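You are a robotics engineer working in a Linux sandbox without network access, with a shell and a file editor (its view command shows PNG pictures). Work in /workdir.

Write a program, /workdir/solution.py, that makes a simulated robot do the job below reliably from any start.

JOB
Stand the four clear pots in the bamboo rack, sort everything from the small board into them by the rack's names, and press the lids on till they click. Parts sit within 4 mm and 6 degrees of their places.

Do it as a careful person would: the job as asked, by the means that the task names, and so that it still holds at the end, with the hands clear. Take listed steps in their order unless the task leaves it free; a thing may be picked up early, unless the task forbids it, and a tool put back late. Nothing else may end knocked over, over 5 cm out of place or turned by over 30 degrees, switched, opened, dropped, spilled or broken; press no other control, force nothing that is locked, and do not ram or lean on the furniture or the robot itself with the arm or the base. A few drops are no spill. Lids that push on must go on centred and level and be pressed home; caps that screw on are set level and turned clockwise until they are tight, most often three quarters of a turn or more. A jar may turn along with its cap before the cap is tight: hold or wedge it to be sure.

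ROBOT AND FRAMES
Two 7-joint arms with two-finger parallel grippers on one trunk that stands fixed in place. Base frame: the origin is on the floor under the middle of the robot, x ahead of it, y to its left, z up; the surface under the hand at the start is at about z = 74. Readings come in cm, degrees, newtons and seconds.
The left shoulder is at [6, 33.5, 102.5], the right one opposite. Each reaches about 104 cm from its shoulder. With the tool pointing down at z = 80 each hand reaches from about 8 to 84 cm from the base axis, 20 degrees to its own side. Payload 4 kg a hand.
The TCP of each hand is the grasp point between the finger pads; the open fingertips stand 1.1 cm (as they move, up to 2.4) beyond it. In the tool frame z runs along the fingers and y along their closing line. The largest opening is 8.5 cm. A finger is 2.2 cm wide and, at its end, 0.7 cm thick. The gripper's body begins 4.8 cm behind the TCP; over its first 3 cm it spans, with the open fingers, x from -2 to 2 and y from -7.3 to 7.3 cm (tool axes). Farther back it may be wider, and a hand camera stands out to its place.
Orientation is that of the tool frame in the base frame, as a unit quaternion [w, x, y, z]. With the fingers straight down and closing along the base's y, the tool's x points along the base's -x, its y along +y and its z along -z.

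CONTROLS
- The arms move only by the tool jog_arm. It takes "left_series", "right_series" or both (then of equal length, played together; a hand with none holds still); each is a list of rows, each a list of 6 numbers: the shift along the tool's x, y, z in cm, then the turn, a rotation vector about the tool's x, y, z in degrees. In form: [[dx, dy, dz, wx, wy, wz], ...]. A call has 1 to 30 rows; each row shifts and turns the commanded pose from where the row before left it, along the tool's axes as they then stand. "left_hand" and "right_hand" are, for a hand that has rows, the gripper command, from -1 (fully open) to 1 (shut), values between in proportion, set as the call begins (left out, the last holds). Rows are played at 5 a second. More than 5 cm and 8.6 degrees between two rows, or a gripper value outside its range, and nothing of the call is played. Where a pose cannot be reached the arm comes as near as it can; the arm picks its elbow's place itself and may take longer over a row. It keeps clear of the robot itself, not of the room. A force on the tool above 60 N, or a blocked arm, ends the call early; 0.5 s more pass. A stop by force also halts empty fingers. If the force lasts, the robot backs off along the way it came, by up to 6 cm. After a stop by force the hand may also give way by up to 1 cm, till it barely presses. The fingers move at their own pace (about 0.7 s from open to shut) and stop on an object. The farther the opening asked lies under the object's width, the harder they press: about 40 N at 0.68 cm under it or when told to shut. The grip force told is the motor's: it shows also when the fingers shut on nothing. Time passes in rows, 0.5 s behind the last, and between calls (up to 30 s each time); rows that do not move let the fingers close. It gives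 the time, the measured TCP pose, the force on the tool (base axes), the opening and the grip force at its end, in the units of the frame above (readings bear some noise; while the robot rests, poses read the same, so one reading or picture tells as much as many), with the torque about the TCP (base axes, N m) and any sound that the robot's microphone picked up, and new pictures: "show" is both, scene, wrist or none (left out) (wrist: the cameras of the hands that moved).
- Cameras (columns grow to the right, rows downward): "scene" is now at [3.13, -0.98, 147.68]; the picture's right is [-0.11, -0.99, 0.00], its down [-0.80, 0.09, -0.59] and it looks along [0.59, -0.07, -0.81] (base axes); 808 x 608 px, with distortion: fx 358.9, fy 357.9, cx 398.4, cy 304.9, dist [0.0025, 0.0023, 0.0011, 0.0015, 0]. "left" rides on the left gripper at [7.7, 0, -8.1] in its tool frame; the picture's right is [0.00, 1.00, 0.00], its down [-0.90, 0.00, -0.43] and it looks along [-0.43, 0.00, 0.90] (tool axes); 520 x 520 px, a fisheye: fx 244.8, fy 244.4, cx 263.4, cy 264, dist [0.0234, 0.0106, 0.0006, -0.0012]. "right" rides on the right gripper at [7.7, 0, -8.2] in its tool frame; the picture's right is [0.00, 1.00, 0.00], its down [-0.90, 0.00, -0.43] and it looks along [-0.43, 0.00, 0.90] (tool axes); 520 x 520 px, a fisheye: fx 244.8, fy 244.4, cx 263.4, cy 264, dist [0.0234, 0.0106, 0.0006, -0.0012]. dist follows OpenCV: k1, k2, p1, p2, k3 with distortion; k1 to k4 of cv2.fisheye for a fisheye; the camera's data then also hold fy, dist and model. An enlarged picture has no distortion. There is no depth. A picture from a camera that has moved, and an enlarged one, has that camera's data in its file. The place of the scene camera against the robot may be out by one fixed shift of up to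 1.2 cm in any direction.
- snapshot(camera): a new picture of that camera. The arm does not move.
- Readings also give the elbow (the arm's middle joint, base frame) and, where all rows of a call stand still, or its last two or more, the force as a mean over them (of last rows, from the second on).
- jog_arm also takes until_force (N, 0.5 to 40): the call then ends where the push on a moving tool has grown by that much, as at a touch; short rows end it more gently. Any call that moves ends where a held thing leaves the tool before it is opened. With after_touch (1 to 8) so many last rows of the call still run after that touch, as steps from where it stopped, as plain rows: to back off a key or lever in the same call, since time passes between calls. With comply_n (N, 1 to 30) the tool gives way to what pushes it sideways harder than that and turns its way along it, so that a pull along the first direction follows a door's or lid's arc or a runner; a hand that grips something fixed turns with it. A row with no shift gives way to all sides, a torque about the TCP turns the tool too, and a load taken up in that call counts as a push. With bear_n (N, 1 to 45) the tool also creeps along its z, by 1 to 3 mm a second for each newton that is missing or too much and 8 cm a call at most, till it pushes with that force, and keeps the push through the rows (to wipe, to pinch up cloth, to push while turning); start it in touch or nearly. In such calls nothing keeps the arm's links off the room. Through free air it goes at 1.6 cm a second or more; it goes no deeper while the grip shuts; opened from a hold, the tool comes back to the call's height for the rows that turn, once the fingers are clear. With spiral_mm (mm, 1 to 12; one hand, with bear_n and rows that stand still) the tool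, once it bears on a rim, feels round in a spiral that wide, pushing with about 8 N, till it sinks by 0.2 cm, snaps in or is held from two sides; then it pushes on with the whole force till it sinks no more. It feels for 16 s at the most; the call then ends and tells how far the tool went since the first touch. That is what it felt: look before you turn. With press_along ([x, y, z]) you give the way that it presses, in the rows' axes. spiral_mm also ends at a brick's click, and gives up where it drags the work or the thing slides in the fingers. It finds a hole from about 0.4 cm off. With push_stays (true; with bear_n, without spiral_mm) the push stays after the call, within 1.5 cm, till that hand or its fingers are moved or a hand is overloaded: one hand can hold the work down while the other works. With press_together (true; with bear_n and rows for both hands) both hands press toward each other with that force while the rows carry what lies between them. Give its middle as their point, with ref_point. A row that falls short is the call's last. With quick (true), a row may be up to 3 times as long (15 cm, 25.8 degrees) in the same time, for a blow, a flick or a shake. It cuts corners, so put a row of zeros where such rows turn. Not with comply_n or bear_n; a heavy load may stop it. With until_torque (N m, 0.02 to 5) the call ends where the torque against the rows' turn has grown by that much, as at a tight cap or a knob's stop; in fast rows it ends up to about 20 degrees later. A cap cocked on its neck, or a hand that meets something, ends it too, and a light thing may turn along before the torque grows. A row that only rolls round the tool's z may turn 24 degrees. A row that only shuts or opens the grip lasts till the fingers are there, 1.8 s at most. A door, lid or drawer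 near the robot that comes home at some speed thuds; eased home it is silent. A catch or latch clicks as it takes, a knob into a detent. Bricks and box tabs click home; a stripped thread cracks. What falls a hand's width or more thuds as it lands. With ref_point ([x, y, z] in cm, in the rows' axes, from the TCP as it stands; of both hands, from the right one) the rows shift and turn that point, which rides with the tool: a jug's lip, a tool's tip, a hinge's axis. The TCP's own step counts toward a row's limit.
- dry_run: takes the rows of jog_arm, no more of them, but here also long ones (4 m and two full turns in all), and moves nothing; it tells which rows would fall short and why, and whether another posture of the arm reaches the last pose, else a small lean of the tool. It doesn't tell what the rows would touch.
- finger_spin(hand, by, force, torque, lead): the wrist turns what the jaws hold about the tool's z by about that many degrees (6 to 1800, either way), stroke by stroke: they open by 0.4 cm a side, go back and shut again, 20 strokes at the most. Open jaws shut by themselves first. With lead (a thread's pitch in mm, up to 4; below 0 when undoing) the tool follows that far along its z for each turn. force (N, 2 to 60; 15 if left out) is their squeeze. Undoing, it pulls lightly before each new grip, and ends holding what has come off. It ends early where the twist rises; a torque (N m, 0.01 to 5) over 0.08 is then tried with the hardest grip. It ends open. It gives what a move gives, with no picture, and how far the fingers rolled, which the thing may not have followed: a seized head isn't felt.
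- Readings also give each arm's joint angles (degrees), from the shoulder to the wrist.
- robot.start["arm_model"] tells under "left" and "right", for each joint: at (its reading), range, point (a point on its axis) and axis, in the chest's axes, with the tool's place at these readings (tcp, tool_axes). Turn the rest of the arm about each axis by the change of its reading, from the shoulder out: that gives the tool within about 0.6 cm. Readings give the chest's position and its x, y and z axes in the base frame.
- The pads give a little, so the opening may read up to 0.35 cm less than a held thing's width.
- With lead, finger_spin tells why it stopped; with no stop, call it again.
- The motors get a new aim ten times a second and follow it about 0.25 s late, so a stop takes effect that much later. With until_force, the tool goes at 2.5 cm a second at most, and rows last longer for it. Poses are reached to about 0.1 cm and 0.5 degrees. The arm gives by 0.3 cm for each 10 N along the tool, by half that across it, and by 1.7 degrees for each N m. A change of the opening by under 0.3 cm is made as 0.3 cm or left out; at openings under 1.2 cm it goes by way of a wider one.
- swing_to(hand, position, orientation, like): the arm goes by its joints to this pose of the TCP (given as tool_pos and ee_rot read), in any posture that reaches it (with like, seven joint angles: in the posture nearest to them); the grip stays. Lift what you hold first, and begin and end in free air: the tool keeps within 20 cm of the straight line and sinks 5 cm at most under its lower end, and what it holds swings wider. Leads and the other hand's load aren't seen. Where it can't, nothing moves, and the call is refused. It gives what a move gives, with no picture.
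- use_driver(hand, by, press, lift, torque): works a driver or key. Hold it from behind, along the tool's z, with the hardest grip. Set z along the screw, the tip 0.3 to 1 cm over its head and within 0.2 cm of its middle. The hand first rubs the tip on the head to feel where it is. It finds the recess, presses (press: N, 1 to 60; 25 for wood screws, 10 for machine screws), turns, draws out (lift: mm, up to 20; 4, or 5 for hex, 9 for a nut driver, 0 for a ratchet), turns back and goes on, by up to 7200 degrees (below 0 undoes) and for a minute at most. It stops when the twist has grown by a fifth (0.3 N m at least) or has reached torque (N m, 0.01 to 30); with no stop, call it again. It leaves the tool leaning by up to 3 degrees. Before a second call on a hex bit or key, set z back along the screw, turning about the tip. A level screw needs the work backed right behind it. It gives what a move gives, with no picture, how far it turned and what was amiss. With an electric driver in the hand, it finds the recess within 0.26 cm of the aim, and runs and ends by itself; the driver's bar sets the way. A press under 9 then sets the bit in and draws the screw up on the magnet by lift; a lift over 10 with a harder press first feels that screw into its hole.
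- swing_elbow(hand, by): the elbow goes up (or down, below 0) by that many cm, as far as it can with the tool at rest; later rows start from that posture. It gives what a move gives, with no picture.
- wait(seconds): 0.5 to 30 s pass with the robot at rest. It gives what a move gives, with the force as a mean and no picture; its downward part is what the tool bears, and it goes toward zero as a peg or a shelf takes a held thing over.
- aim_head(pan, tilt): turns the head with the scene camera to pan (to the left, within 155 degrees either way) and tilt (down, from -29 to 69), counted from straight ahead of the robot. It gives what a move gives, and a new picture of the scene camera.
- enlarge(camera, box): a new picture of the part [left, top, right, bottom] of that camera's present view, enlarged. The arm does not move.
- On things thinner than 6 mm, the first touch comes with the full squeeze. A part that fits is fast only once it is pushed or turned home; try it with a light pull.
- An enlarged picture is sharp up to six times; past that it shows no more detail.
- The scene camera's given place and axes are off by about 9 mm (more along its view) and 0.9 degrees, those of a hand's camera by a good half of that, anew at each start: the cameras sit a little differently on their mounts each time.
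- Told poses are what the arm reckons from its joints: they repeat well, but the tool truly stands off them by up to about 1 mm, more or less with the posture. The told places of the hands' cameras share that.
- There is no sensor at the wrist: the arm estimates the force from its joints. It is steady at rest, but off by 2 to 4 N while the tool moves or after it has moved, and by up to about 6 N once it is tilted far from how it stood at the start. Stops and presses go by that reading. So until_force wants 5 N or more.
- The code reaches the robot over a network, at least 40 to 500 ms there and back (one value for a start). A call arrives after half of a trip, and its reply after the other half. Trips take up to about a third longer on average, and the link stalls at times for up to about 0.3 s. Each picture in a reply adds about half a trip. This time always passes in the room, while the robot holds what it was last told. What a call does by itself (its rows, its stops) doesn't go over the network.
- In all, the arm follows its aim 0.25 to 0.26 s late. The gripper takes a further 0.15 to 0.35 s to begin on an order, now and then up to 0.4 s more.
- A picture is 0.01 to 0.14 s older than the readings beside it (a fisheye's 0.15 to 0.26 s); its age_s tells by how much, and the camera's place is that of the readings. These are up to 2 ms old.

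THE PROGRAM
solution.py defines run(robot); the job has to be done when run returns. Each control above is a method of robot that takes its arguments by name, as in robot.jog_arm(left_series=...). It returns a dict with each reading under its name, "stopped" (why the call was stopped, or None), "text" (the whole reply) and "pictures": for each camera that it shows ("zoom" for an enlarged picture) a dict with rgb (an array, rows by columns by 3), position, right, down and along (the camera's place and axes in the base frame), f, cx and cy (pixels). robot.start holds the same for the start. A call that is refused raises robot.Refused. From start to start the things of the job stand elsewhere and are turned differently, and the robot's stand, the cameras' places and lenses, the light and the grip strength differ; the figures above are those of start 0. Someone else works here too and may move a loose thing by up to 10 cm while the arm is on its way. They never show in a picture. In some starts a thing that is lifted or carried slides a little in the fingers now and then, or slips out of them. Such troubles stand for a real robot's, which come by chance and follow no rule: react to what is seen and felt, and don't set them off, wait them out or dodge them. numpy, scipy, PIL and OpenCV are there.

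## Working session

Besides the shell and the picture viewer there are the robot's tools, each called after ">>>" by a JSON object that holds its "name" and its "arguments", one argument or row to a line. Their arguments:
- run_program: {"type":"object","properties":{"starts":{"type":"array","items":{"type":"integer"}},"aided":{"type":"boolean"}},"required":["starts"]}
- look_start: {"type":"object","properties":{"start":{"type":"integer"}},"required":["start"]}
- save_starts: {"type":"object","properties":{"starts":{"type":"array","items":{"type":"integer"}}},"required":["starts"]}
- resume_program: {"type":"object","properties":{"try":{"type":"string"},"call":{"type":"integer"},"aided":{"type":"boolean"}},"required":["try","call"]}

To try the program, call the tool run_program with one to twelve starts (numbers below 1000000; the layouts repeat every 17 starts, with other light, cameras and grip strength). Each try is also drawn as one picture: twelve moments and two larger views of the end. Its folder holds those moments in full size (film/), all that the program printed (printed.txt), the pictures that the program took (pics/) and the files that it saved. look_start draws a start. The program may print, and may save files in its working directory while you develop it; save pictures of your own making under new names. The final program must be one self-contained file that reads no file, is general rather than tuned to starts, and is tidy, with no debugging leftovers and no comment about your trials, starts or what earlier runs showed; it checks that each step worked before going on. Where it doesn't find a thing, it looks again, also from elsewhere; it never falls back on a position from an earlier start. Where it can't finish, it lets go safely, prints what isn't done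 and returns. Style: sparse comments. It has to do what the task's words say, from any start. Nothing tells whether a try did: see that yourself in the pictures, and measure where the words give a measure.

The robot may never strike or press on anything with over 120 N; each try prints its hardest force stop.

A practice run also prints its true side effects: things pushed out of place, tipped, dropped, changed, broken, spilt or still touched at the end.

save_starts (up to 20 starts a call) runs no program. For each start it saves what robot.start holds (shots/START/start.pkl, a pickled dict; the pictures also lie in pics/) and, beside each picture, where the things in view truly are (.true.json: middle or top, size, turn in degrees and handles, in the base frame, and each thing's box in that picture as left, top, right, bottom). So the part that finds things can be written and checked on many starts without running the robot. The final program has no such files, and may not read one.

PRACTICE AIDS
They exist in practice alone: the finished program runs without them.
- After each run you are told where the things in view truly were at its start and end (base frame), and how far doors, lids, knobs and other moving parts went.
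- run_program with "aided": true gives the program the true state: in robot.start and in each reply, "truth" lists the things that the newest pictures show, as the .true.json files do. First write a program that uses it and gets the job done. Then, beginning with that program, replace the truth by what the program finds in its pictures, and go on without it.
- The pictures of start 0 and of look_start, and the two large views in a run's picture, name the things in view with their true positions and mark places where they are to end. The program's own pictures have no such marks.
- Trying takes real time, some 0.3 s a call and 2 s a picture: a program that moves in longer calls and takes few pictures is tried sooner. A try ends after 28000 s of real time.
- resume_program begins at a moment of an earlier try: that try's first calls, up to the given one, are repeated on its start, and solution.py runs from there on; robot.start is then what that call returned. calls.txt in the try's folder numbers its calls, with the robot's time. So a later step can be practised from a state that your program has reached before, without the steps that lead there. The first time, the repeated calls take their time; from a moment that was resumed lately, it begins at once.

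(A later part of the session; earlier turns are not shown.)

```bash
cd /workdir/dev; cat parts/50_world.py parts/60_arm.py
```

```text
# ---------------------------------------------------------------- what is where

def box_distance(points, middle, half):
    excess = np.abs(points - middle) - half
    return norm(np.maximum(excess, 0), axis=-1) + np.minimum(excess.max(axis=-1), 0)


def distance_to(kind, local):
    """Signed distance from points in a thing's own frame to its surface."""
    x, y, z = np.moveaxis(local, -1, 0)
    profile = np.stack([np.hypot(x, y), z], axis=-1)
    if kind == "pot":
        radius = RIM_RADIUS + np.clip(z / RIM_HEIGHT, -1, 0) * (RIM_RADIUS - FOOT_RADIUS)
        return np.hypot(profile[..., 0] - radius, np.maximum(z, 0)) - RIM_THICKNESS / 2
    if kind == "lid":
        return np.minimum(box_distance(profile, 0, (LID_RADIUS, LID_THICKNESS)), box_distance(profile, 0, (KNOB_RADIUS, KNOB_TOP)))
    if kind == "board":
        return box_distance(local, (0, 0, -BOARD_HEIGHT), (*BOARD_HALF, BOARD_HEIGHT))
    if kind == "rack":
        from_well = np.hypot(np.abs(x[..., None] - WELL_ALONG).min(axis=-1), y - WELL_BACK)
        hollow = np.minimum(WELL_RADIUS - from_well, z + RACK_HEIGHT - WELL_FLOOR - POT_FLOOR)
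        return np.maximum(box_distance(local, (0, 0, -RACK_HEIGHT), (*RACK_HALF, RACK_HEIGHT)), hollow)
    if kind == "sheet":
        c, s, _ = heading(SHEET_LEAN)
        beyond = np.stack([np.abs(x) - SHEET_HALF, np.maximum(z * s - y * c, (y - SHEET_DEPTH) * c + z * s), z - SHEET_HEIGHT])
        return norm(np.maximum(beyond, 0), axis=0) + np.minimum(beyond.max(axis=0), 0) - WIDE_BERTH
    rounding = min(HALF_SIZE[kind])
    return box_distance(local, 0, np.subtract(HALF_SIZE[kind], rounding)) - rounding


def spheres_of(kind):
    """Rows of x, y, z, radius that stand for a carried thing."""
    if kind == "pot":
        rings = [(RIM_RADIUS - 0.2, -0.2), (FOOT_RADIUS - 0.2, 0.4 - RIM_HEIGHT), (FOOT_RADIUS / 2, 0.4 - RIM_HEIGHT)]
        return np.vstack([np.c_[radius * ring(16) + z * UP, np.full(16, 0.4)] for radius, z in rings])
    if kind == "lid":
        return np.vstack([np.c_[radius * ring(16), np.full(16, PLUG_DEPTH)] for radius in (2, LID_RADIUS - PLUG_DEPTH)])
    length, width, radius = HALF_SIZE[kind]
    return np.unique([(x * (length - radius), y * (width - radius), 0, radius)
                      for x in (-1, -0.5, 0, 0.5, 1) for y in (-1, 1)], axis=0)


def hull_of(kind):
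    """Points round what a carried thing hides from a camera; a clear pot hides nothing."""
    if kind == "lid":
        return np.vstack([(LID_RADIUS + 0.15) * ring(36) + z * UP for z in (0, LID_THICKNESS)])
    return 1.1 * np.array(list(product((1, -1), repeat=3))) * HALF_SIZE.get(kind, 0)


def height_of(kind):
    """How far a thing's origin lies above what it stands on."""
    return {"pot": RIM_HEIGHT, "lid": PLUG_DEPTH}.get(kind) or HALF_SIZE[kind][2]


class World:
    def __init__(self):
        self.table, self.area = TABLE_GUESS, WORK_AREA
        self.rack = self.board = None
        self.sheets, self.things = [], []

    def all(self, *kinds):
        return [thing for thing in self.things if thing.kind in kinds]

    def lacks(self, kind):
        return len(self.all(kind)) < EXPECTED[kind]

    def is_new(self, thing):
        return not any(near(thing, other) for other in self.things)

    def seat(self, well, kind="pot"):
        """Where a pot's rim stands in this well, or a lid on that pot."""
        height = WELL_FLOOR + RIM_HEIGHT + RIM_THICKNESS / 2 * (kind == "lid")
        return at_height(self.rack.pose @ [WELL_ALONG[well], WELL_BACK, 0], self.table + height)

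    def well_at(self, p, within):
        return next((well for well in WELLS if flat_distance(p, self.seat(well)) < within), None)

    def well_of(self, thing):
        """The well that a pot stands in, or whose pot holds a piece or bears a lid."""
        if thing.kind in WANTED:
            return None if self.piled(thing) else self.well_at(thing.p, FOOT_RADIUS)
        upright = thing.pose.tilt < 5 and abs(thing.p[2] - self.seat(0, thing.kind)[2]) < 0.6
        return self.well_at(thing.p, 0.6) if upright else None

    def piled(self, piece):
        """Whether an onion lies on others in a pot, too high for the lid."""
        top = piece.p[2] + height_of(piece.kind)
        in_pot = self.well_at(piece.p, FOOT_RADIUS) is not None
        return piece.kind == "onion" and in_pot and top > self.seat(0, "lid")[2] - PLUG_DEPTH / 2

    def behind_pot(self, view, piece):
        wells = [self.well_at(view.onto(piece.p, self.table + z), RIM_RADIUS + 0.5) for z in (RACK_HEIGHT, RIM_HEIGHT)]
        return any(self.at(well, "pot") for well in wells)

    def at(self, well, *kinds):
        return [thing for thing in self.all(*kinds) if well is not None and self.well_of(thing) == well]

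    def levels(self):
        return [self.table + z for z in (WELL_FLOOR + POT_FLOOR, RACK_HEIGHT, BOARD_HEIGHT, 0)]

    def ground(self, p):
        floor, rack, board, table = self.levels()
        if self.well_at(p, WELL_RADIUS) is not None:
            return floor
        for thing, half, level in (self.rack, RACK_HALF, rack), (self.board, BOARD_HALF, board):
            if thing and box(*half)(*(thing.pose.inverse() @ p)[:2]):
                return level
        return table

    def rest(self, view, piece):
        """Slide a piece along its line of sight till it lies on something."""
        length, _, height = HALF_SIZE[piece.kind]
        if self.piled(piece):
            return piece
        for level in self.levels():
            p = view.onto(piece.p, level + height)
            if self.ground(p) == level:
                break
        ends = [self.ground(p + side * (length - 0.8) * piece.pose.R[:, 0]) for side in (1, -1)]
        if level == self.table and piece.kind != "onion" and max(ends) > level:
            p = view.onto(p, (level + max(ends)) / 2 + height)
        piece.pose = Pose(p, piece.pose.R)
        return piece

    def filled_rack(self):
        """The rack with what shows uppermost at each well."""
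        parts = []
        for well, along in enumerate(WELL_ALONG):
            top = self.at(well, "lid") or self.at(well, "pot")
            parts.append(Thing(top[0].kind, Pose(self.rack.pose.inverse() @ top[0].p)) if top
                         else Thing("well", Pose(np.array([along, WELL_BACK, -WELL_BEVEL]))))
        return replace(self.rack, parts=tuple(parts))

    def move_rack(self, pose):
        for thing in self.things:
            if self.well_at(thing.p, FOOT_RADIUS) is not None:
                thing.pose = pose @ self.rack.pose.inverse() @ thing.pose
        self.rack = Thing("rack", pose)

    def gaps(self, spheres, without=()):
        """The least gap to the wall and to each thing nearby, for each set of spheres."""
        points, radii = spheres[..., :3], spheres[..., 3]
        gaps = [(points[..., 1] - self.area[1][0] - WIDE_BERTH - radii).min(axis=-1)]
        low = points[..., :2][points[..., 2] - radii < self.table + 12]
        for thing in [self.rack, self.board, *self.sheets, *self.things]:
            if thing is None or thing in without:
                continue
            if thing.kind in ("rack", "board", "sheet") or (np.abs(low - thing.p[:2]).max(axis=1) < 11).any():
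                give = 0.5 if thing.kind in WANTED and self.well_of(thing) is not None else 0
                gaps.append((distance_to(thing.kind, thing.pose.inverse() @ points) - radii).min(axis=-1) + give)
        return np.stack(gaps, axis=-1)

    def crowding(self, spheres, without=()):
        """A cost for passing close to things; infinite for touching one."""
        gaps = self.gaps(spheres, without)
        clear = (gaps.min(axis=-1) > 0.1) & ((spheres[..., 2] - spheres[..., 3]).min(axis=-1) > self.table + 0.1)
        return np.where(clear, 2 * np.sum(np.maximum(1 - gaps / 0.7, 0) ** 2, axis=-1), np.inf)


# ---------------------------------------------------------------- arms

class Link:
    """Calls the robot and keeps its newest readings."""

    def __init__(self, robot):
        self.robot, self.readings, self.snapped = robot, robot.start, False

    def __call__(self, control, **arguments):
        try:
            reply = getattr(self.robot, control)(**arguments)
        except self.robot.Refused as refusal:
            raise Setback(f"{control} was refused: {refusal}") from refusal
        if "left_tool_pos" in reply:
            self.readings = reply
        self.snapped |= any(word in str(reply.get("heard")) for word in ("snap", "click"))
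        return reply


class Chain:
    """An arm's joints, to foresee where it goes on a path."""

    def __init__(self, model, chest):
        self.zero, self.limits = np.array(model["at"], float), np.array(model["range"], float)
        self.points, self.axes = chest @ model["point"], unit(np.array(model["axis"], float)) @ chest.R.T
        self.tool = chest @ Pose(np.array(model["tcp"], float), np.array(model["tool_axes"], float).T)

    def forward(self, angles):
        motion, points, axes = Pose(np.zeros(3)), [], []
        for point, axis, angle in zip(self.points, self.axes, angles - self.zero):
            points.append(motion @ point)
            axes.append(motion.R @ axis)
            R = turn(axis * angle)
            motion = motion @ Pose(point - R @ point, R)
        return motion @ self.tool, np.array(points), np.array(axes)

    def follow(self, angles, poses):
        """The joint angles at the end and spheres for the links all along, or None near a limit."""
        allowed = np.minimum(JOINT_MARGIN, self.room(angles) - 2)
        links = []
        for pose in poses:
            for _ in range(2):
                tool, points, axes = self.forward(angles)
                slopes = np.vstack([np.cross(axes, tool.p - points).T / 30, axes.T])
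                miss = np.r_[np.degrees(pose.p - tool.p) / 30, turn_vector(pose.R @ tool.R.T)]
                angles = angles + slopes.T @ np.linalg.solve(slopes @ slopes.T + 1e-4 * np.eye(6), miss)
            if norm(miss) > 2 or (self.room(angles) < allowed).any():
                return None
            links.append(np.vstack([np.linspace(points[1], points[3], 6)[2:], np.linspace(points[3], points[5], 6)[1:]]))
        return angles, np.dstack([links, np.full((len(links), 9), LINK_RADIUS)])

    def room(self, angles):
        return np.minimum(angles - self.limits[:, 0], self.limits[:, 1] - angles)


def finger_spheres(opening, closed):
    """Rows of x, y, z, radius in the tool frame, for fingers on their way between two openings."""
    inner, tip = opening / 2, fingertip(closed)
    finger = [(x, inner + 0.35, tip - 0.35, 0.35) for x in (-0.8, 0, 0.8)]
    finger += [(x, inner + 0.65, tip - z, 0.65) for x in (-0.5, 0.5) for z in (1.3, 2.1, 2.9, 3.6)]
    return np.vstack([finger, np.multiply(finger, (1, -1, 1, 1))])


def hand_spheres(opening, closed, load=None):
    inner, tip = opening / 2, fingertip(closed)
    knuckle = [(x, inner + y, tip - z, r) for x in (-0.5, 0.5) for y, z, r in ((0.9, 4.8, 0.9), (2.1, 5.2, 1.15))]
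    knuckle += [(0, inner / 2 + 3.7, -5.3, 1.9), (0, 5.2, -7.6, 2.1)]
    body = [(0, 0, -8.2, 4.0), (0, 0, -11.5, 4.3), (8.5, 0, -10, 3), (-4.5, 0, -11, 2.7), (5, 2.5, -15, 3), (5, -2.5, -15, 3),
            (0, 0, -16, 4.5), (0, 0, -21, 4.5), (0, 0, -26, 5.5)]
    hand = [finger_spheres(opening, closed), knuckle, np.multiply(knuckle, (1, -1, 1, 1)), body]
    return np.vstack(hand + ([load.spheres] if load else []))


def carried(poses, spheres):
    points = spheres[..., :3] @ np.array([pose.R.T for pose in poses]) + np.array([pose.p for pose in poses])[:, None]
    return np.dstack([points, np.broadcast_to(spheres[..., 3], points.shape[:2])])


@dataclass
class Load:
    thing: Thing
    grip: Pose
    width: float

    @staticmethod
    def of(thing, grasp):
        grip = grasp.pose.inverse() @ thing.pose
        return Load(thing, Pose(grip.p * (1, thing.kind == "pot", 1), grip.R), grasp.width)

    @property
    def release(self):
        return min(self.width + (0.8 if self.thing.kind in WANTED else 1.6), FULL_OPENING)

    @property
    def spheres(self):
        spheres = spheres_of(self.thing.kind)
        return np.c_[self.grip @ spheres[:, :3], spheres[:, 3]]


class Arm:
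    def __init__(self, link, hand):
        start = link.readings
        self.link, self.hand, self.side = link, hand, SIDE[hand]
        self.chain = Chain(start["arm_model"][hand], Pose(np.array(start["chest position"]), np.array(start["chest axes"]).T))
        self.shoulder = self.chain.points[1]
        self.home = Pose(np.array(HOME[hand][0], float), hand_turn(HOME[hand][1]))
        _, links = self.chain.follow(np.array(HOME[hand][2], float), [self.home])
        self.parked = np.vstack([carried([self.home], hand_spheres(FULL_OPENING, FULL_OPENING))[0], links[0]])
        self.load, self.asked = None, FULL_OPENING

    def reading(self, name):
        return np.array(self.link.readings[f"{self.hand}_{name}"], float)

    @property
    def pose(self):
        return Pose(self.reading("tool_pos"), from_quaternion(self.reading("ee_rot")))

    @property
    def state(self):
        return self.pose, self.reading("joint angles")

    @property
    def width(self):
        return float(np.clip(self.reading("width"), 0, FULL_OPENING))

    def twist(self, pose):
        """The wrist's roll, counted from the one direction that it cannot pass."""
        return self.side * (yaw_and_lean(pose.R)[0] - bearing(pose.p - WRIST * pose.axis - self.shoulder)) % 360

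    def effort(self, pose):
        stretch = max(norm(pose.p + rise * UP - WRIST * pose.axis - self.shoulder) for rise in (0, 5))
        twist = self.twist(pose)
        if stretch > 71.5 or not 20 < twist < 340:
            return np.inf
        return (max(stretch - 63, 0) / 6) ** 2 + (max(45 - twist, 0) / 25) ** 2 + ((twist - 110) / 200) ** 2

    def between(self, start, stops, step=3.0, spin=6.0):
        """Poses along straight legs; the hand turns about the vertical the way that its wrist allows."""
        poses = []
        for a, b in zip([start, *stops], stops):
            (yaw, lean), (last_yaw, last_lean) = yaw_and_lean(a.R), yaw_and_lean(b.R)
            roll = self.side * (self.twist(b) - self.twist(a))
            swing = roll + wrap(last_yaw - yaw - roll)
            count = int(np.ceil(max(norm(b.p - a.p) / step, (abs(swing) + norm(last_lean - lean)) / spin)))
            poses += [Pose(a.p + t * (b.p - a.p), hand_turn(yaw + t * swing, *(lean + t * (last_lean - lean))))
                      for t in [*np.linspace(0, 1, count + 1)[1:], 1]]
        return poses

    def jog(self, rows, opening=None, **options):
        if opening is not None:
            self.asked = opening
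            options[f"{self.hand}_hand"] = float(np.clip(1 - 2 * opening / FULL_OPENING, -1, 1))
        reply = self.link("jog_arm", **{f"{self.hand}_series": rows}, **options)
        if self.load and not self.holds():
            load, self.load = self.load, None
            self.jog([STILL] * 5, self.asked)
            if self.holds() and abs(self.width - load.width) < 0.4:
                self.load = load
                raise Setback(f"the {load.thing.kind} slid in the fingers")
            self.let_go(load.release)
            raise Setback(f"the {load.thing.kind} slipped out of the fingers")
        return reply

    def holds(self):
        return self.width > max(self.asked + 0.04, 0.2) and self.reading("gripper_force") > 2

    def play(self, poses, opening=None, **options):
        """Run through the poses; tells why it stopped, if it did."""
        steps = [a.inverse() @ b for a, b in zip([self.pose, *poses], poses)]
        rows = [step.p.tolist() + turn_vector(step.R).tolist() for step in steps]
        for first in range(0, len(rows), 30):
            reply = self.jog(rows[first:first + 30], opening, **options)
            if reply["stopped"] or "out of reach" in reply["text"]:
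                return reply["stopped"] or "out of reach"
            opening = None
        return None

    def go(self, stops, opening=None):
        pace = (3.0, 6.0) if self.load else (4.5, 8.0)
        trouble = self.play(self.between(self.pose, stops, *pace), opening)
        if not trouble and self.miss(stops[-1]) > 0.3:
            trouble = self.play(self.between(self.pose, stops[-1:]))
        if trouble or self.miss(stops[-1]) > 0.8:
            raise Setback(f"the {self.hand} hand did not arrive ({trouble})")

    def miss(self, goal):
        return norm(self.pose.p - goal.p) + 0.1 * norm(turn_vector(goal.R @ self.pose.R.T))

    def feel(self, goal, force=6.0):
        """Go slowly till the goal or a touch; tells how far short of the goal it ended."""
        start = self.pose
        self.play(self.between(start, [goal], 0.5, 2.0), until_force=force)
        return float((goal.p - self.pose.p) @ unit(goal.p - start.p))

    def squeeze(self, width):
        """Grip gently. An opening only just under the width would be forced, so ask for clearly less."""
        for opening in width - GENTLE_GRIP - 0.4 * np.arange(2):
            self.jog([STILL] * 4, opening)
            if self.width > opening + 0.15 and self.reading("gripper_force") > 5:
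                break

    def let_go(self, opening):
        self.load = None
        self.jog([STILL] * 4, opening)

    def swing(self, pose):
        self.link("swing_to", hand=self.hand, position=pose.p.tolist(), orientation=to_quaternion(pose.R), like=HOME[self.hand][2])
```

```bash
cd /workdir/dev; cat parts/70_plan.py parts/75_eyes.py
```

```text
# ---------------------------------------------------------------- planning

@dataclass
class Option:
    """A pose of the tool to take or leave a thing. Grasps of one style allow the same placings."""
    cost: float
    pose: Pose
    opening: float
    width: float
    style: tuple = ()

    @property
    def hover(self):
        return self.pose.shifted(-HOVER * self.pose.axis)


def grips_on_pot(pot):
    for yaw, side, pitch in product(range(0, 360, 15), (1, -1), (0, 12, -12, 24, -24)):
        pose = pot.pose @ Pose(side * (RIM_RADIUS - 0.07) * heading(yaw + 90) - 0.3 * UP, hand_turn(yaw, 0, pitch))
        yield Option((pitch / 15) ** 2, pose, 2.3, 0.5, (side, pitch)), np.zeros((1, 4))


def grips_on_lid(lid):
    for yaw, pitch in product(np.arange(0, 360, 7.5), (0, 10, -10, *range(18, 37, 6), *range(-36, -17, 6))):
        c, s, _ = heading(abs(pitch))
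        pad = lid.pose @ Pose((LID_THICKNESS + 0.2 + c + 1.1 * s) * UP, hand_turn(yaw, 0, pitch))
        pose = pad.shifted((1 - fingertip(2 * KNOB_RADIUS)) * pad.axis)
        yield Option((pitch / 20) ** 2, pose, 4.5, 2 * KNOB_RADIUS, (pitch,)), np.zeros((1, 4))


def closing_lines(kind):
    """Rows of yaw against the piece's length, cost, width, best place along the fingers' edge, and leeway there."""
    length, breadth, _ = HALF_SIZE[kind]
    if kind == "onion":
        # Held off centre, an onion can be set against the pot's wall, which leaves room for the others.
        return [(yaw, 0, 2 * breadth, place, 0.3) for yaw in range(0, 360, 15) for place in (0.55, -0.55)]
    across = [(yaw + skew, (skew / 12) ** 2, 2 * breadth, 0, 0.7) for yaw in (0, 180) for skew in (0, 12, -12, 24, -24)]
    return across + [(yaw + skew, 5 + (skew / 10) ** 2, 2 * length, 0, 0.25) for yaw in (90, 270) for skew in (0, 10, -10)]


def grips_on_piece(piece):
    leans = (0, 0), (0, 15), (0, -15), (0, 30), (0, -30), (15, 0), (-15, 0), (30, 0), (-30, 0)
    for (yaw, cost, width, place, leeway), (roll, pitch), spare in product(closing_lines(piece.kind), leans, (1.1, 1.9)):
        R = hand_turn(bearing(piece.pose.R[:, 0]) + yaw, roll, pitch)
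        slides = place * np.array([1, 0.5, 0]) if place else (0, 0.3, -0.3, 0.6, -0.6, 1.2, -1.2, 1.8, -1.8)
        x, y, depth = np.array(list(product(slides, (0, 0.3, -0.3), (0.85, 0.7, 0.5, 0.3)))).T
        costs = ((x - place) / leeway) ** 2 + (y / 0.6) ** 2 + ((0.85 - depth) / 0.3) ** 2
        cost += (pitch / 22) ** 2 + (roll / 18) ** 2
        pose = Pose(piece.p - fingertip(width) * R[:, 2], R)
        yield Option(cost, pose, min(width + spare, FULL_OPENING), width, (width, place)), np.c_[np.c_[x, y, depth] @ R.T, costs]


class Planner:
    def __init__(self, world, arms):
        self.world, self.arms, self.tried = world, arms, []

    def ranked(self, arm, trials, without, load=None, closing_on=None):
        """Options that are within reach and clear, best first. Each trial comes with rows of shift and cost."""
        options = []
        for option, shifts in trials:
            effort = arm.effort(option.pose.shifted(shifts[0, :3]))
            if effort < np.inf:
                effort += 3 * sum(norm(pose.p - option.pose.p) < 2.5 and norm(turn_vector(pose.R @ option.pose.R.T)) < 20
                                  for pose in self.tried)
                stages = [(hand_spheres(option.opening, option.width, load), without)]
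                stages += [(finger_spheres(option.width, option.width), [closing_on])] if closing_on else []
                crowding = [self.world.crowding(carried([option.pose], spheres) + shifts[:, None] * (1, 1, 1, 0), ignored)
                            for spheres, ignored in stages]
                costs = option.cost + effort + shifts[:, 3] + np.max(crowding, axis=0)
                options.append(replace(option, cost=costs.min(), pose=option.pose.shifted(shifts[costs.argmin(), :3])))
        return sorted((option for option in options if option.cost < np.inf), key=lambda option: option.cost)

    def grasps(self, arm, thing):
        if thing.kind in WANTED:
            return self.ranked(arm, grips_on_piece(thing), (), closing_on=thing)
        return self.ranked(arm, (grips_on_pot if thing.kind == "pot" else grips_on_lid)(thing), [thing])

    def placings(self, arm, load, spots):
        """Ways to leave a load at one of the spots, which are rows of position and cost."""
        kind, trials, without = load.thing.kind, [], [load.thing]
        if kind in WANTED:
            turns = [(hand_turn(yaw, roll, pitch), (roll / 20) ** 2 + (pitch / 20) ** 2) for yaw in range(0, 360, 15)
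                     for roll, pitch in ((0, 0), (0, 15), (0, -15), (15, 0), (-15, 0))]
        else:
            turns = [(about_z(yaw) @ load.grip.R.T, 0) for yaw in range(0, 360, 10)]
            well = self.world.well_at(spots[0], 1)
            without += [] if well is None else [self.world.rack, *self.world.at(well, "pot", *WANTED)]
        for R, cost in turns:
            slope = 0 if kind == "onion" else (R @ load.grip.R)[2, 0]
            trials.append((Option(cost + 8 * slope ** 2, Pose(-R @ load.grip.p, R), load.release, load.width), spots))
        return self.ranked(arm, trials, without, load)

    def above(self, load, pose):
        """The pose before a placing: just over the rack for a pot, else over the rims."""
        lowest = (carried([pose], load.spheres)[0] @ (0, 0, 1, -1)).min()
        clear = {"pot": RACK_HEIGHT + 1.4, "lid": WELL_FLOOR + RIM_HEIGHT + 3.2}.get(load.thing.kind, WELL_FLOOR + RIM_HEIGHT + 1.6)
        return pose.shifted(max(self.world.table + clear - lowest, 1.5) * UP)

    def route(self, arm, state, goal, opening, load=None, then=()):
        """Stops on a clear, low way to the goal from which the arm can go on to the poses `then`, and its state there."""
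        (start, angles), world = state, self.world
        spheres = hand_spheres(opening, opening, load)
        hang = max(pose.p[2] - (carried([pose], spheres)[0] @ (0, 0, 1, -1)).min() for pose in (start, goal))
        front = [world.rack.pose @ [(world.rack.pose.inverse() @ pose.p)[0], -RACK_HALF[1] - 3, 0] for pose in (start, goal)]
        middle = world.rack.pose @ [0, -RACK_HALF[1] - 3, 0]
        corners = [[], [(goal.p[0], start.p[1])], [(start.p[0], goal.p[1])], front[1:], front, [middle]]
        others = [world.seat(well) for well in WELLS
                  if min(flat_distance(world.seat(well), pose.p) for pose in (start, goal)) > 2 * RIM_RADIUS - 2]
        ways = []
        for height, corner, R in product((3.4, 5.6, 7.5, 10.2, 15, 22) if load else (7.5, 10.2, 15, 22), corners, (goal.R, start.R)):
            level = world.table + height + hang
            first, last = start.raised_to(level), goal.raised_to(level)
            stops = [first, *(Pose(at_height(p, min(first.p[2], last.p[2])), R) for p in corner), last]
            length = norm(np.diff([stop.p for stop in stops], axis=0), axis=1).sum()
            if corner or R is goal.R:
                ways.append((0.02 * length + 0.3 * len(corner) + 0.3 * height, stops))
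        best = np.inf, None, None
        for cost, stops in sorted(ways, key=lambda way: way[0]):
            if cost >= best[0]:
                break
            poses = arm.between(stops[0], stops[1:], 1.5)
            hand = carried(poses, spheres)
            gap = world.gaps(hand, [load.thing] if load else []).min()
            cost += 3 * max(2 - gap, 0) ** 2
            if load and load.thing.kind in WANTED:
                cost += 0.3 * sum(flat_distance(pose.p, seat) < RIM_RADIUS + 1.5 for pose in poses for seat in others)
            if gap > 0.5 and cost < best[0]:
                poses = arm.between(start, [*stops, goal, *then], 5, 12)
                end = arm.chain.follow(angles, poses)
                if end and self.clear_of_robot(arm, np.hstack([carried(poses, spheres), end[1]])):
                    best = cost, [*stops, goal], (poses[-1], end[0])
        return best[1:]

    def clear_of_robot(self, arm, spheres):
        other = next(other for other in self.arms if other is not arm).parked
        gaps = norm(spheres[..., None, :3] - other[:, :3], axis=-1) - spheres[..., None, 3] - other[:, 3]
        links = spheres[:, -9:]
        return gaps.min() > 1.5 and self.world.gaps(links).min() > 0

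    def choose(self, thing, spots, arms=None):
        """The arm and grasp that best take a thing to one of the spots."""
        plans = []
        for arm in arms or self.arms:
            styles = {}
            for grasp in self.grasps(arm, thing):
                if grasp.style not in styles:
                    styles[grasp.style] = self.placings(arm, Load.of(thing, grasp), spots)[:1]
                travel = 0.004 * norm(turn_vector(grasp.pose.R @ arm.pose.R.T)) + 0.6 * (arm.miss(grasp.hover) > 3.5)
                plans += [(grasp.cost + placing.cost + travel, arm, grasp) for placing in styles[grasp.style]]
        for _, arm, grasp in sorted(plans, key=lambda plan: plan[0])[:20]:
            _, state = self.route(arm, arm.state, grasp.hover, grasp.opening, then=[grasp.pose])
            if state and self.delivery(arm, state, Load.of(thing, grasp), spots):
                return arm, grasp
        return None

    def delivery(self, arm, state, load, spots):
        for placing in self.placings(arm, load, spots)[:6]:
            stops, _ = self.route(arm, state, self.above(load, placing.pose), load.width, load, [placing.pose])
            if stops:
                return placing, stops
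        return None

    def lookout(self, spot):
        """An arm, and a pose that it can get to, from which its camera looks down on a spot."""
        poses = [Pose(at_height(spot, self.world.table + 16) + 4 * heading(yaw), hand_turn(yaw, 0, pitch))
                 for yaw in range(0, 360, 30) for pitch in (0, 25)]
        options = [(arm.effort(pose) + 0.03 * arm.miss(pose) + (180 - pose.tilt) / 20, arm, pose) for arm, pose in product(self.arms, poses)]
        for cost, arm, pose in sorted(options, key=lambda option: option[0])[:8]:
            if cost < np.inf and self.route(arm, arm.state, pose, arm.width)[0]:
                return arm, pose
        raise Setback("there is no way to look there")

    def spots_in(self, well, kind):
        seat = self.world.seat(well, kind)
        if kind not in WANTED:
            return np.r_[seat, 0][None]
        floor = at_height(seat, self.world.levels()[0] + height_of(kind))
        inside = self.world.at(well, *WANTED)
        more = len(inside) + 1 < WANTED[kind]
        radii, spots = (0.8, 1.4, 1.7, 2.0, 2.2) if kind == "onion" else (0.3, 0.8, 1.3), []
        for radius, way, drop in product(radii, ring(16), (0.15, 0.7, 1.3, 2, 2.8)):
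            p = floor + radius * way
            apart = np.array([flat_distance(p, other.p) - 2 * HALF_SIZE[kind][1] for other in inside])
            packing = 4 * (radii[-1] - radius) + np.maximum(apart, 0).sum() if more else 0.3 * radius
            spots.append([*(p + drop * UP), packing + 6 * np.maximum(-apart, 0).sum() + 1.5 * drop])
        return np.array(spots)

    def resting_spots(self, thing):
        """Roomy places that both arms reach, on the board if it can be."""
        world, spots = self.world, []
        (near, _), _ = world.area
        reach = max(spheres_of(thing.kind) @ (1, 0, 0, 1)) + 0.8
        for p in Chart(((near + reach + 3, 64), (-22, 24)), 0, 2.0).points.reshape(-1, 3):
            grounds = {world.ground(p + reach * way) for way in ring(8)}
            ground = grounds.pop()
            if grounds or ground not in world.levels()[2:]:
                continue
            p = at_height(p, ground + height_of(thing.kind) + 0.15)
            room = world.gaps(np.r_[at_height(p, ground + 1), reach][None], [thing, world.board]).min()
            stretch = max(flat_distance(p, arm.shoulder) for arm in self.arms)
            cost = max(4 - room, 0) ** 2 / 3 + (max(stretch - 60, 0) / 5) ** 2 + (ground == world.table)
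            spots.append([*p, cost + 0.02 * flat_distance(p, thing.p)])
        return np.array(sorted(spots, key=lambda spot: spot[3])[:12]).reshape(-1, 4)


# ---------------------------------------------------------------- looking

class Eyes:
    """Keeps the world up to date from pictures."""

    def __init__(self, link, world):
        self.link, self.world = link, world
        self.mounts = {name: Mount() for name in ("scene", *HANDS)}
        self.dismissed = []

    def overview(self, pan):
        picture = self.link("aim_head", pan=pan, tilt=50)["pictures"]["scene"]
        whole, tiles = View(picture, Mount(), self.world.table), []
        for ys in (12, 54), (-26, 16), (-64, -22):
            corners = whole.project(list(product(WORK_AREA[0], ys, [self.world.table])))
            box = np.clip([corners.min(axis=0), corners.max(axis=0)], 0, whole.rgb.shape[1::-1])
            tiles.append(self.link("enlarge", camera="scene", box=box.astype(int).ravel().tolist())["pictures"]["zoom"])
        return View(stitch(tiles), self.mounts["scene"], self.world.table)

    def look(self, arm):
        picture = self.link("snapshot", camera=arm.hand)["pictures"][arm.hand]
        view = View(picture, self.mounts[arm.hand], self.world.table, arm.pose)
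        view.hide_gripper(arm.width)
        return view

    def seek_rack(self):
        world = self.world
        for pan in 0, -15, 15:
            view = self.overview(pan)
            rack = find_rack(view, find_table(view, world.table), world.table, world.rack)
            if rack:
                world.move_rack(rack)
                world.move_rack(fit(view, world.filled_rack(), sliding(0.2, 0.5)).pose)
                return view
        raise Setback("the rack is not in sight")

    def survey(self):
        world, view = self.world, self.seek_rack()
        world.area = area = find_table(view, world.table)
        world.board = find_board(view, area, world.table) or world.board
        world.sheets = find_sheets(view, ((world.rack.p[0] + 3, 100), (area[1][0], 85)), world.table)
        found = self.sight(view, area, EXPECTED)
        self.take_stock([thing for thing in found if not (thing.kind in WANTED and world.behind_pot(view, thing))])
        return view

    def dismiss(self, thing):
        self.world.things.remove(thing)
        self.dismissed.append(thing)

    def doubts(self, thing):
        return sum(near(thing, other) for other in self.dismissed)

    def take_stock(self, found):
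        """What is at the wells is known from close by. Older or doubtful sightings count only while a kind is short."""
        world, earlier = self.world, self.world.things
        world.things = [thing for thing in earlier if world.well_at(thing.p, FOOT_RADIUS) is not None]
        trusted, doubtful = ([thing for thing in found if self.doubts(thing) == count] for count in (0, 1))
        for thing in trusted + earlier + doubtful:
            if world.is_new(thing) and (thing in trusted or world.lacks(thing.kind)):
                world.things.append(thing)

    def sight(self, view, area, kinds, level=None):
        """The things of these kinds that a view shows in an area; pieces are sought near the level."""
        world, found = self.world, []
        for sheet in world.sheets:
            view.blank(sheet.pose @ [(x, z * np.tan(np.radians(SHEET_LEAN)), z)
                                     for x in (-SHEET_HALF, SHEET_HALF) for z in (1.5, SHEET_HEIGHT)])
        for kind, finder in ("pot", find_pots), ("lid", find_lids):
            if kind in kinds:
                found += [self.settle(view, thing) for thing in finder(view, area, world.table)]
        if any(kind in WANTED for kind in kinds):
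            pieces = find_pieces(view, area, level or world.table + BOARD_HEIGHT / 2, world.things)
            found += [world.rest(view, piece) for piece in pieces]
        return [thing for thing in found if thing.kind in kinds]

    def settle(self, view, thing):
        """Stand a pot or lid on the level below it, unless it lies askew."""
        world, free = self.world, fit_freely(view, thing, 0.2, 0.02, 2)
        levels = [world.seat(0, thing.kind)[2], *np.add(world.levels()[1:], height_of(thing.kind))]
        for level, ground in zip(levels, world.levels()):
            p = view.onto(free.pose.p, level)
            if max(world.ground(p + 3.4 * way) for way in ring(12)) == ground:
                seen = fit_freely(view, Thing(thing.kind, Pose(p)), 0.3, 0.015, 0)
                if seen.support > 0.8 * free.support and norm(seen.pose.p - p) < 0.4 + 0.04 * norm(view.pose.p - p):
                    return Thing(thing.kind, Pose(view.onto(seen.pose.p, level)))
        return Thing(thing.kind, free.pose)

    def check_rack(self, view):
        seen = fit(view, self.world.filled_rack(), sliding(0.3, 0.6))
        if seen.support < SURE["rack"] * min(1, 4 * seen.shown):
            self.seek_rack()
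            raise Setback("the rack is not where it was seen")
        self.world.move_rack(seen.pose)

    def locate(self, view, thing):
        """Update a thing from a close view, also if it has been moved; one that isn't there is forgotten."""
        world = self.world
        found = [] if thing.kind in WANTED else [self.settle(view, seen) for seen in confirmed(view, thing.kind, [thing.pose])]
        found = found or self.sight(view, around(thing.p, 14), [thing.kind], thing.p[2] - height_of(thing.kind))
        found = [seen for seen in found if near(seen, thing) or world.is_new(seen)]
        if not found:
            self.dismiss(thing)
            raise Setback(f"the {thing.kind} is not where it was seen")
        thing.pose = min(found, key=lambda seen: flat_distance(seen.p, thing.p)).pose

    def check_grip(self, view, load):
        """Measure how a pot or lid hangs in the fingers."""
        pads = view.tool @ Pose(1.2 * UP)
        slack = (0.5, 0.1, 0.4, 3, 4, 2) if load.thing.kind == "pot" else (0.4, 0.08, 0.3, 0.7, 3, 0)
        parts = (Thing("foot", Pose(-RIM_HEIGHT * UP)),) if load.thing.kind == "pot" else ()
        seen = fit(view, Thing(load.thing.kind, view.tool @ load.grip, parts), slack, pads)
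        if seen.support < 0.4:
            raise Setback(f"the {load.thing.kind} cannot be made out in the fingers")
        load.grip = view.tool.inverse() @ seen.pose

    def find_seat(self, view, well, load):
        """Where the load has to go, measured in the picture that shows them both."""
        world = self.world
        view.blank(view.tool @ load.grip @ hull_of(load.thing.kind))
        self.check_rack(view)
        for pot in world.at(well, "pot"):
            seen = fit(view, pot, sliding(0.15))
            if seen.support > 0.4:
                return at_height(seen.pose.p, world.seat(well, load.thing.kind)[2])
        return world.seat(well, load.thing.kind)

    def inspect(self, view, well):
        """Note what shows in a pot, and return its kinds. What was put there and is hidden now stays noted."""
        world = self.world
        sighted = self.sight(view, around(world.seat(well), 7), WANTED, world.levels()[0])
        seen, noted = ([piece for piece in pieces if world.well_at(piece.p, FOOT_RADIUS) == well]
                       for pieces in (sighted, world.all(*WANTED)))
        for piece in seen:
            same = [other for other in noted if other.kind == piece.kind]
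            if same:
                other = min(same, key=lambda other: flat_distance(other.p, piece.p))
                noted.remove(other)
                world.things.remove(other)
            if same or world.lacks(piece.kind):
                world.things.append(piece)
        return [piece.kind for piece in seen]
```

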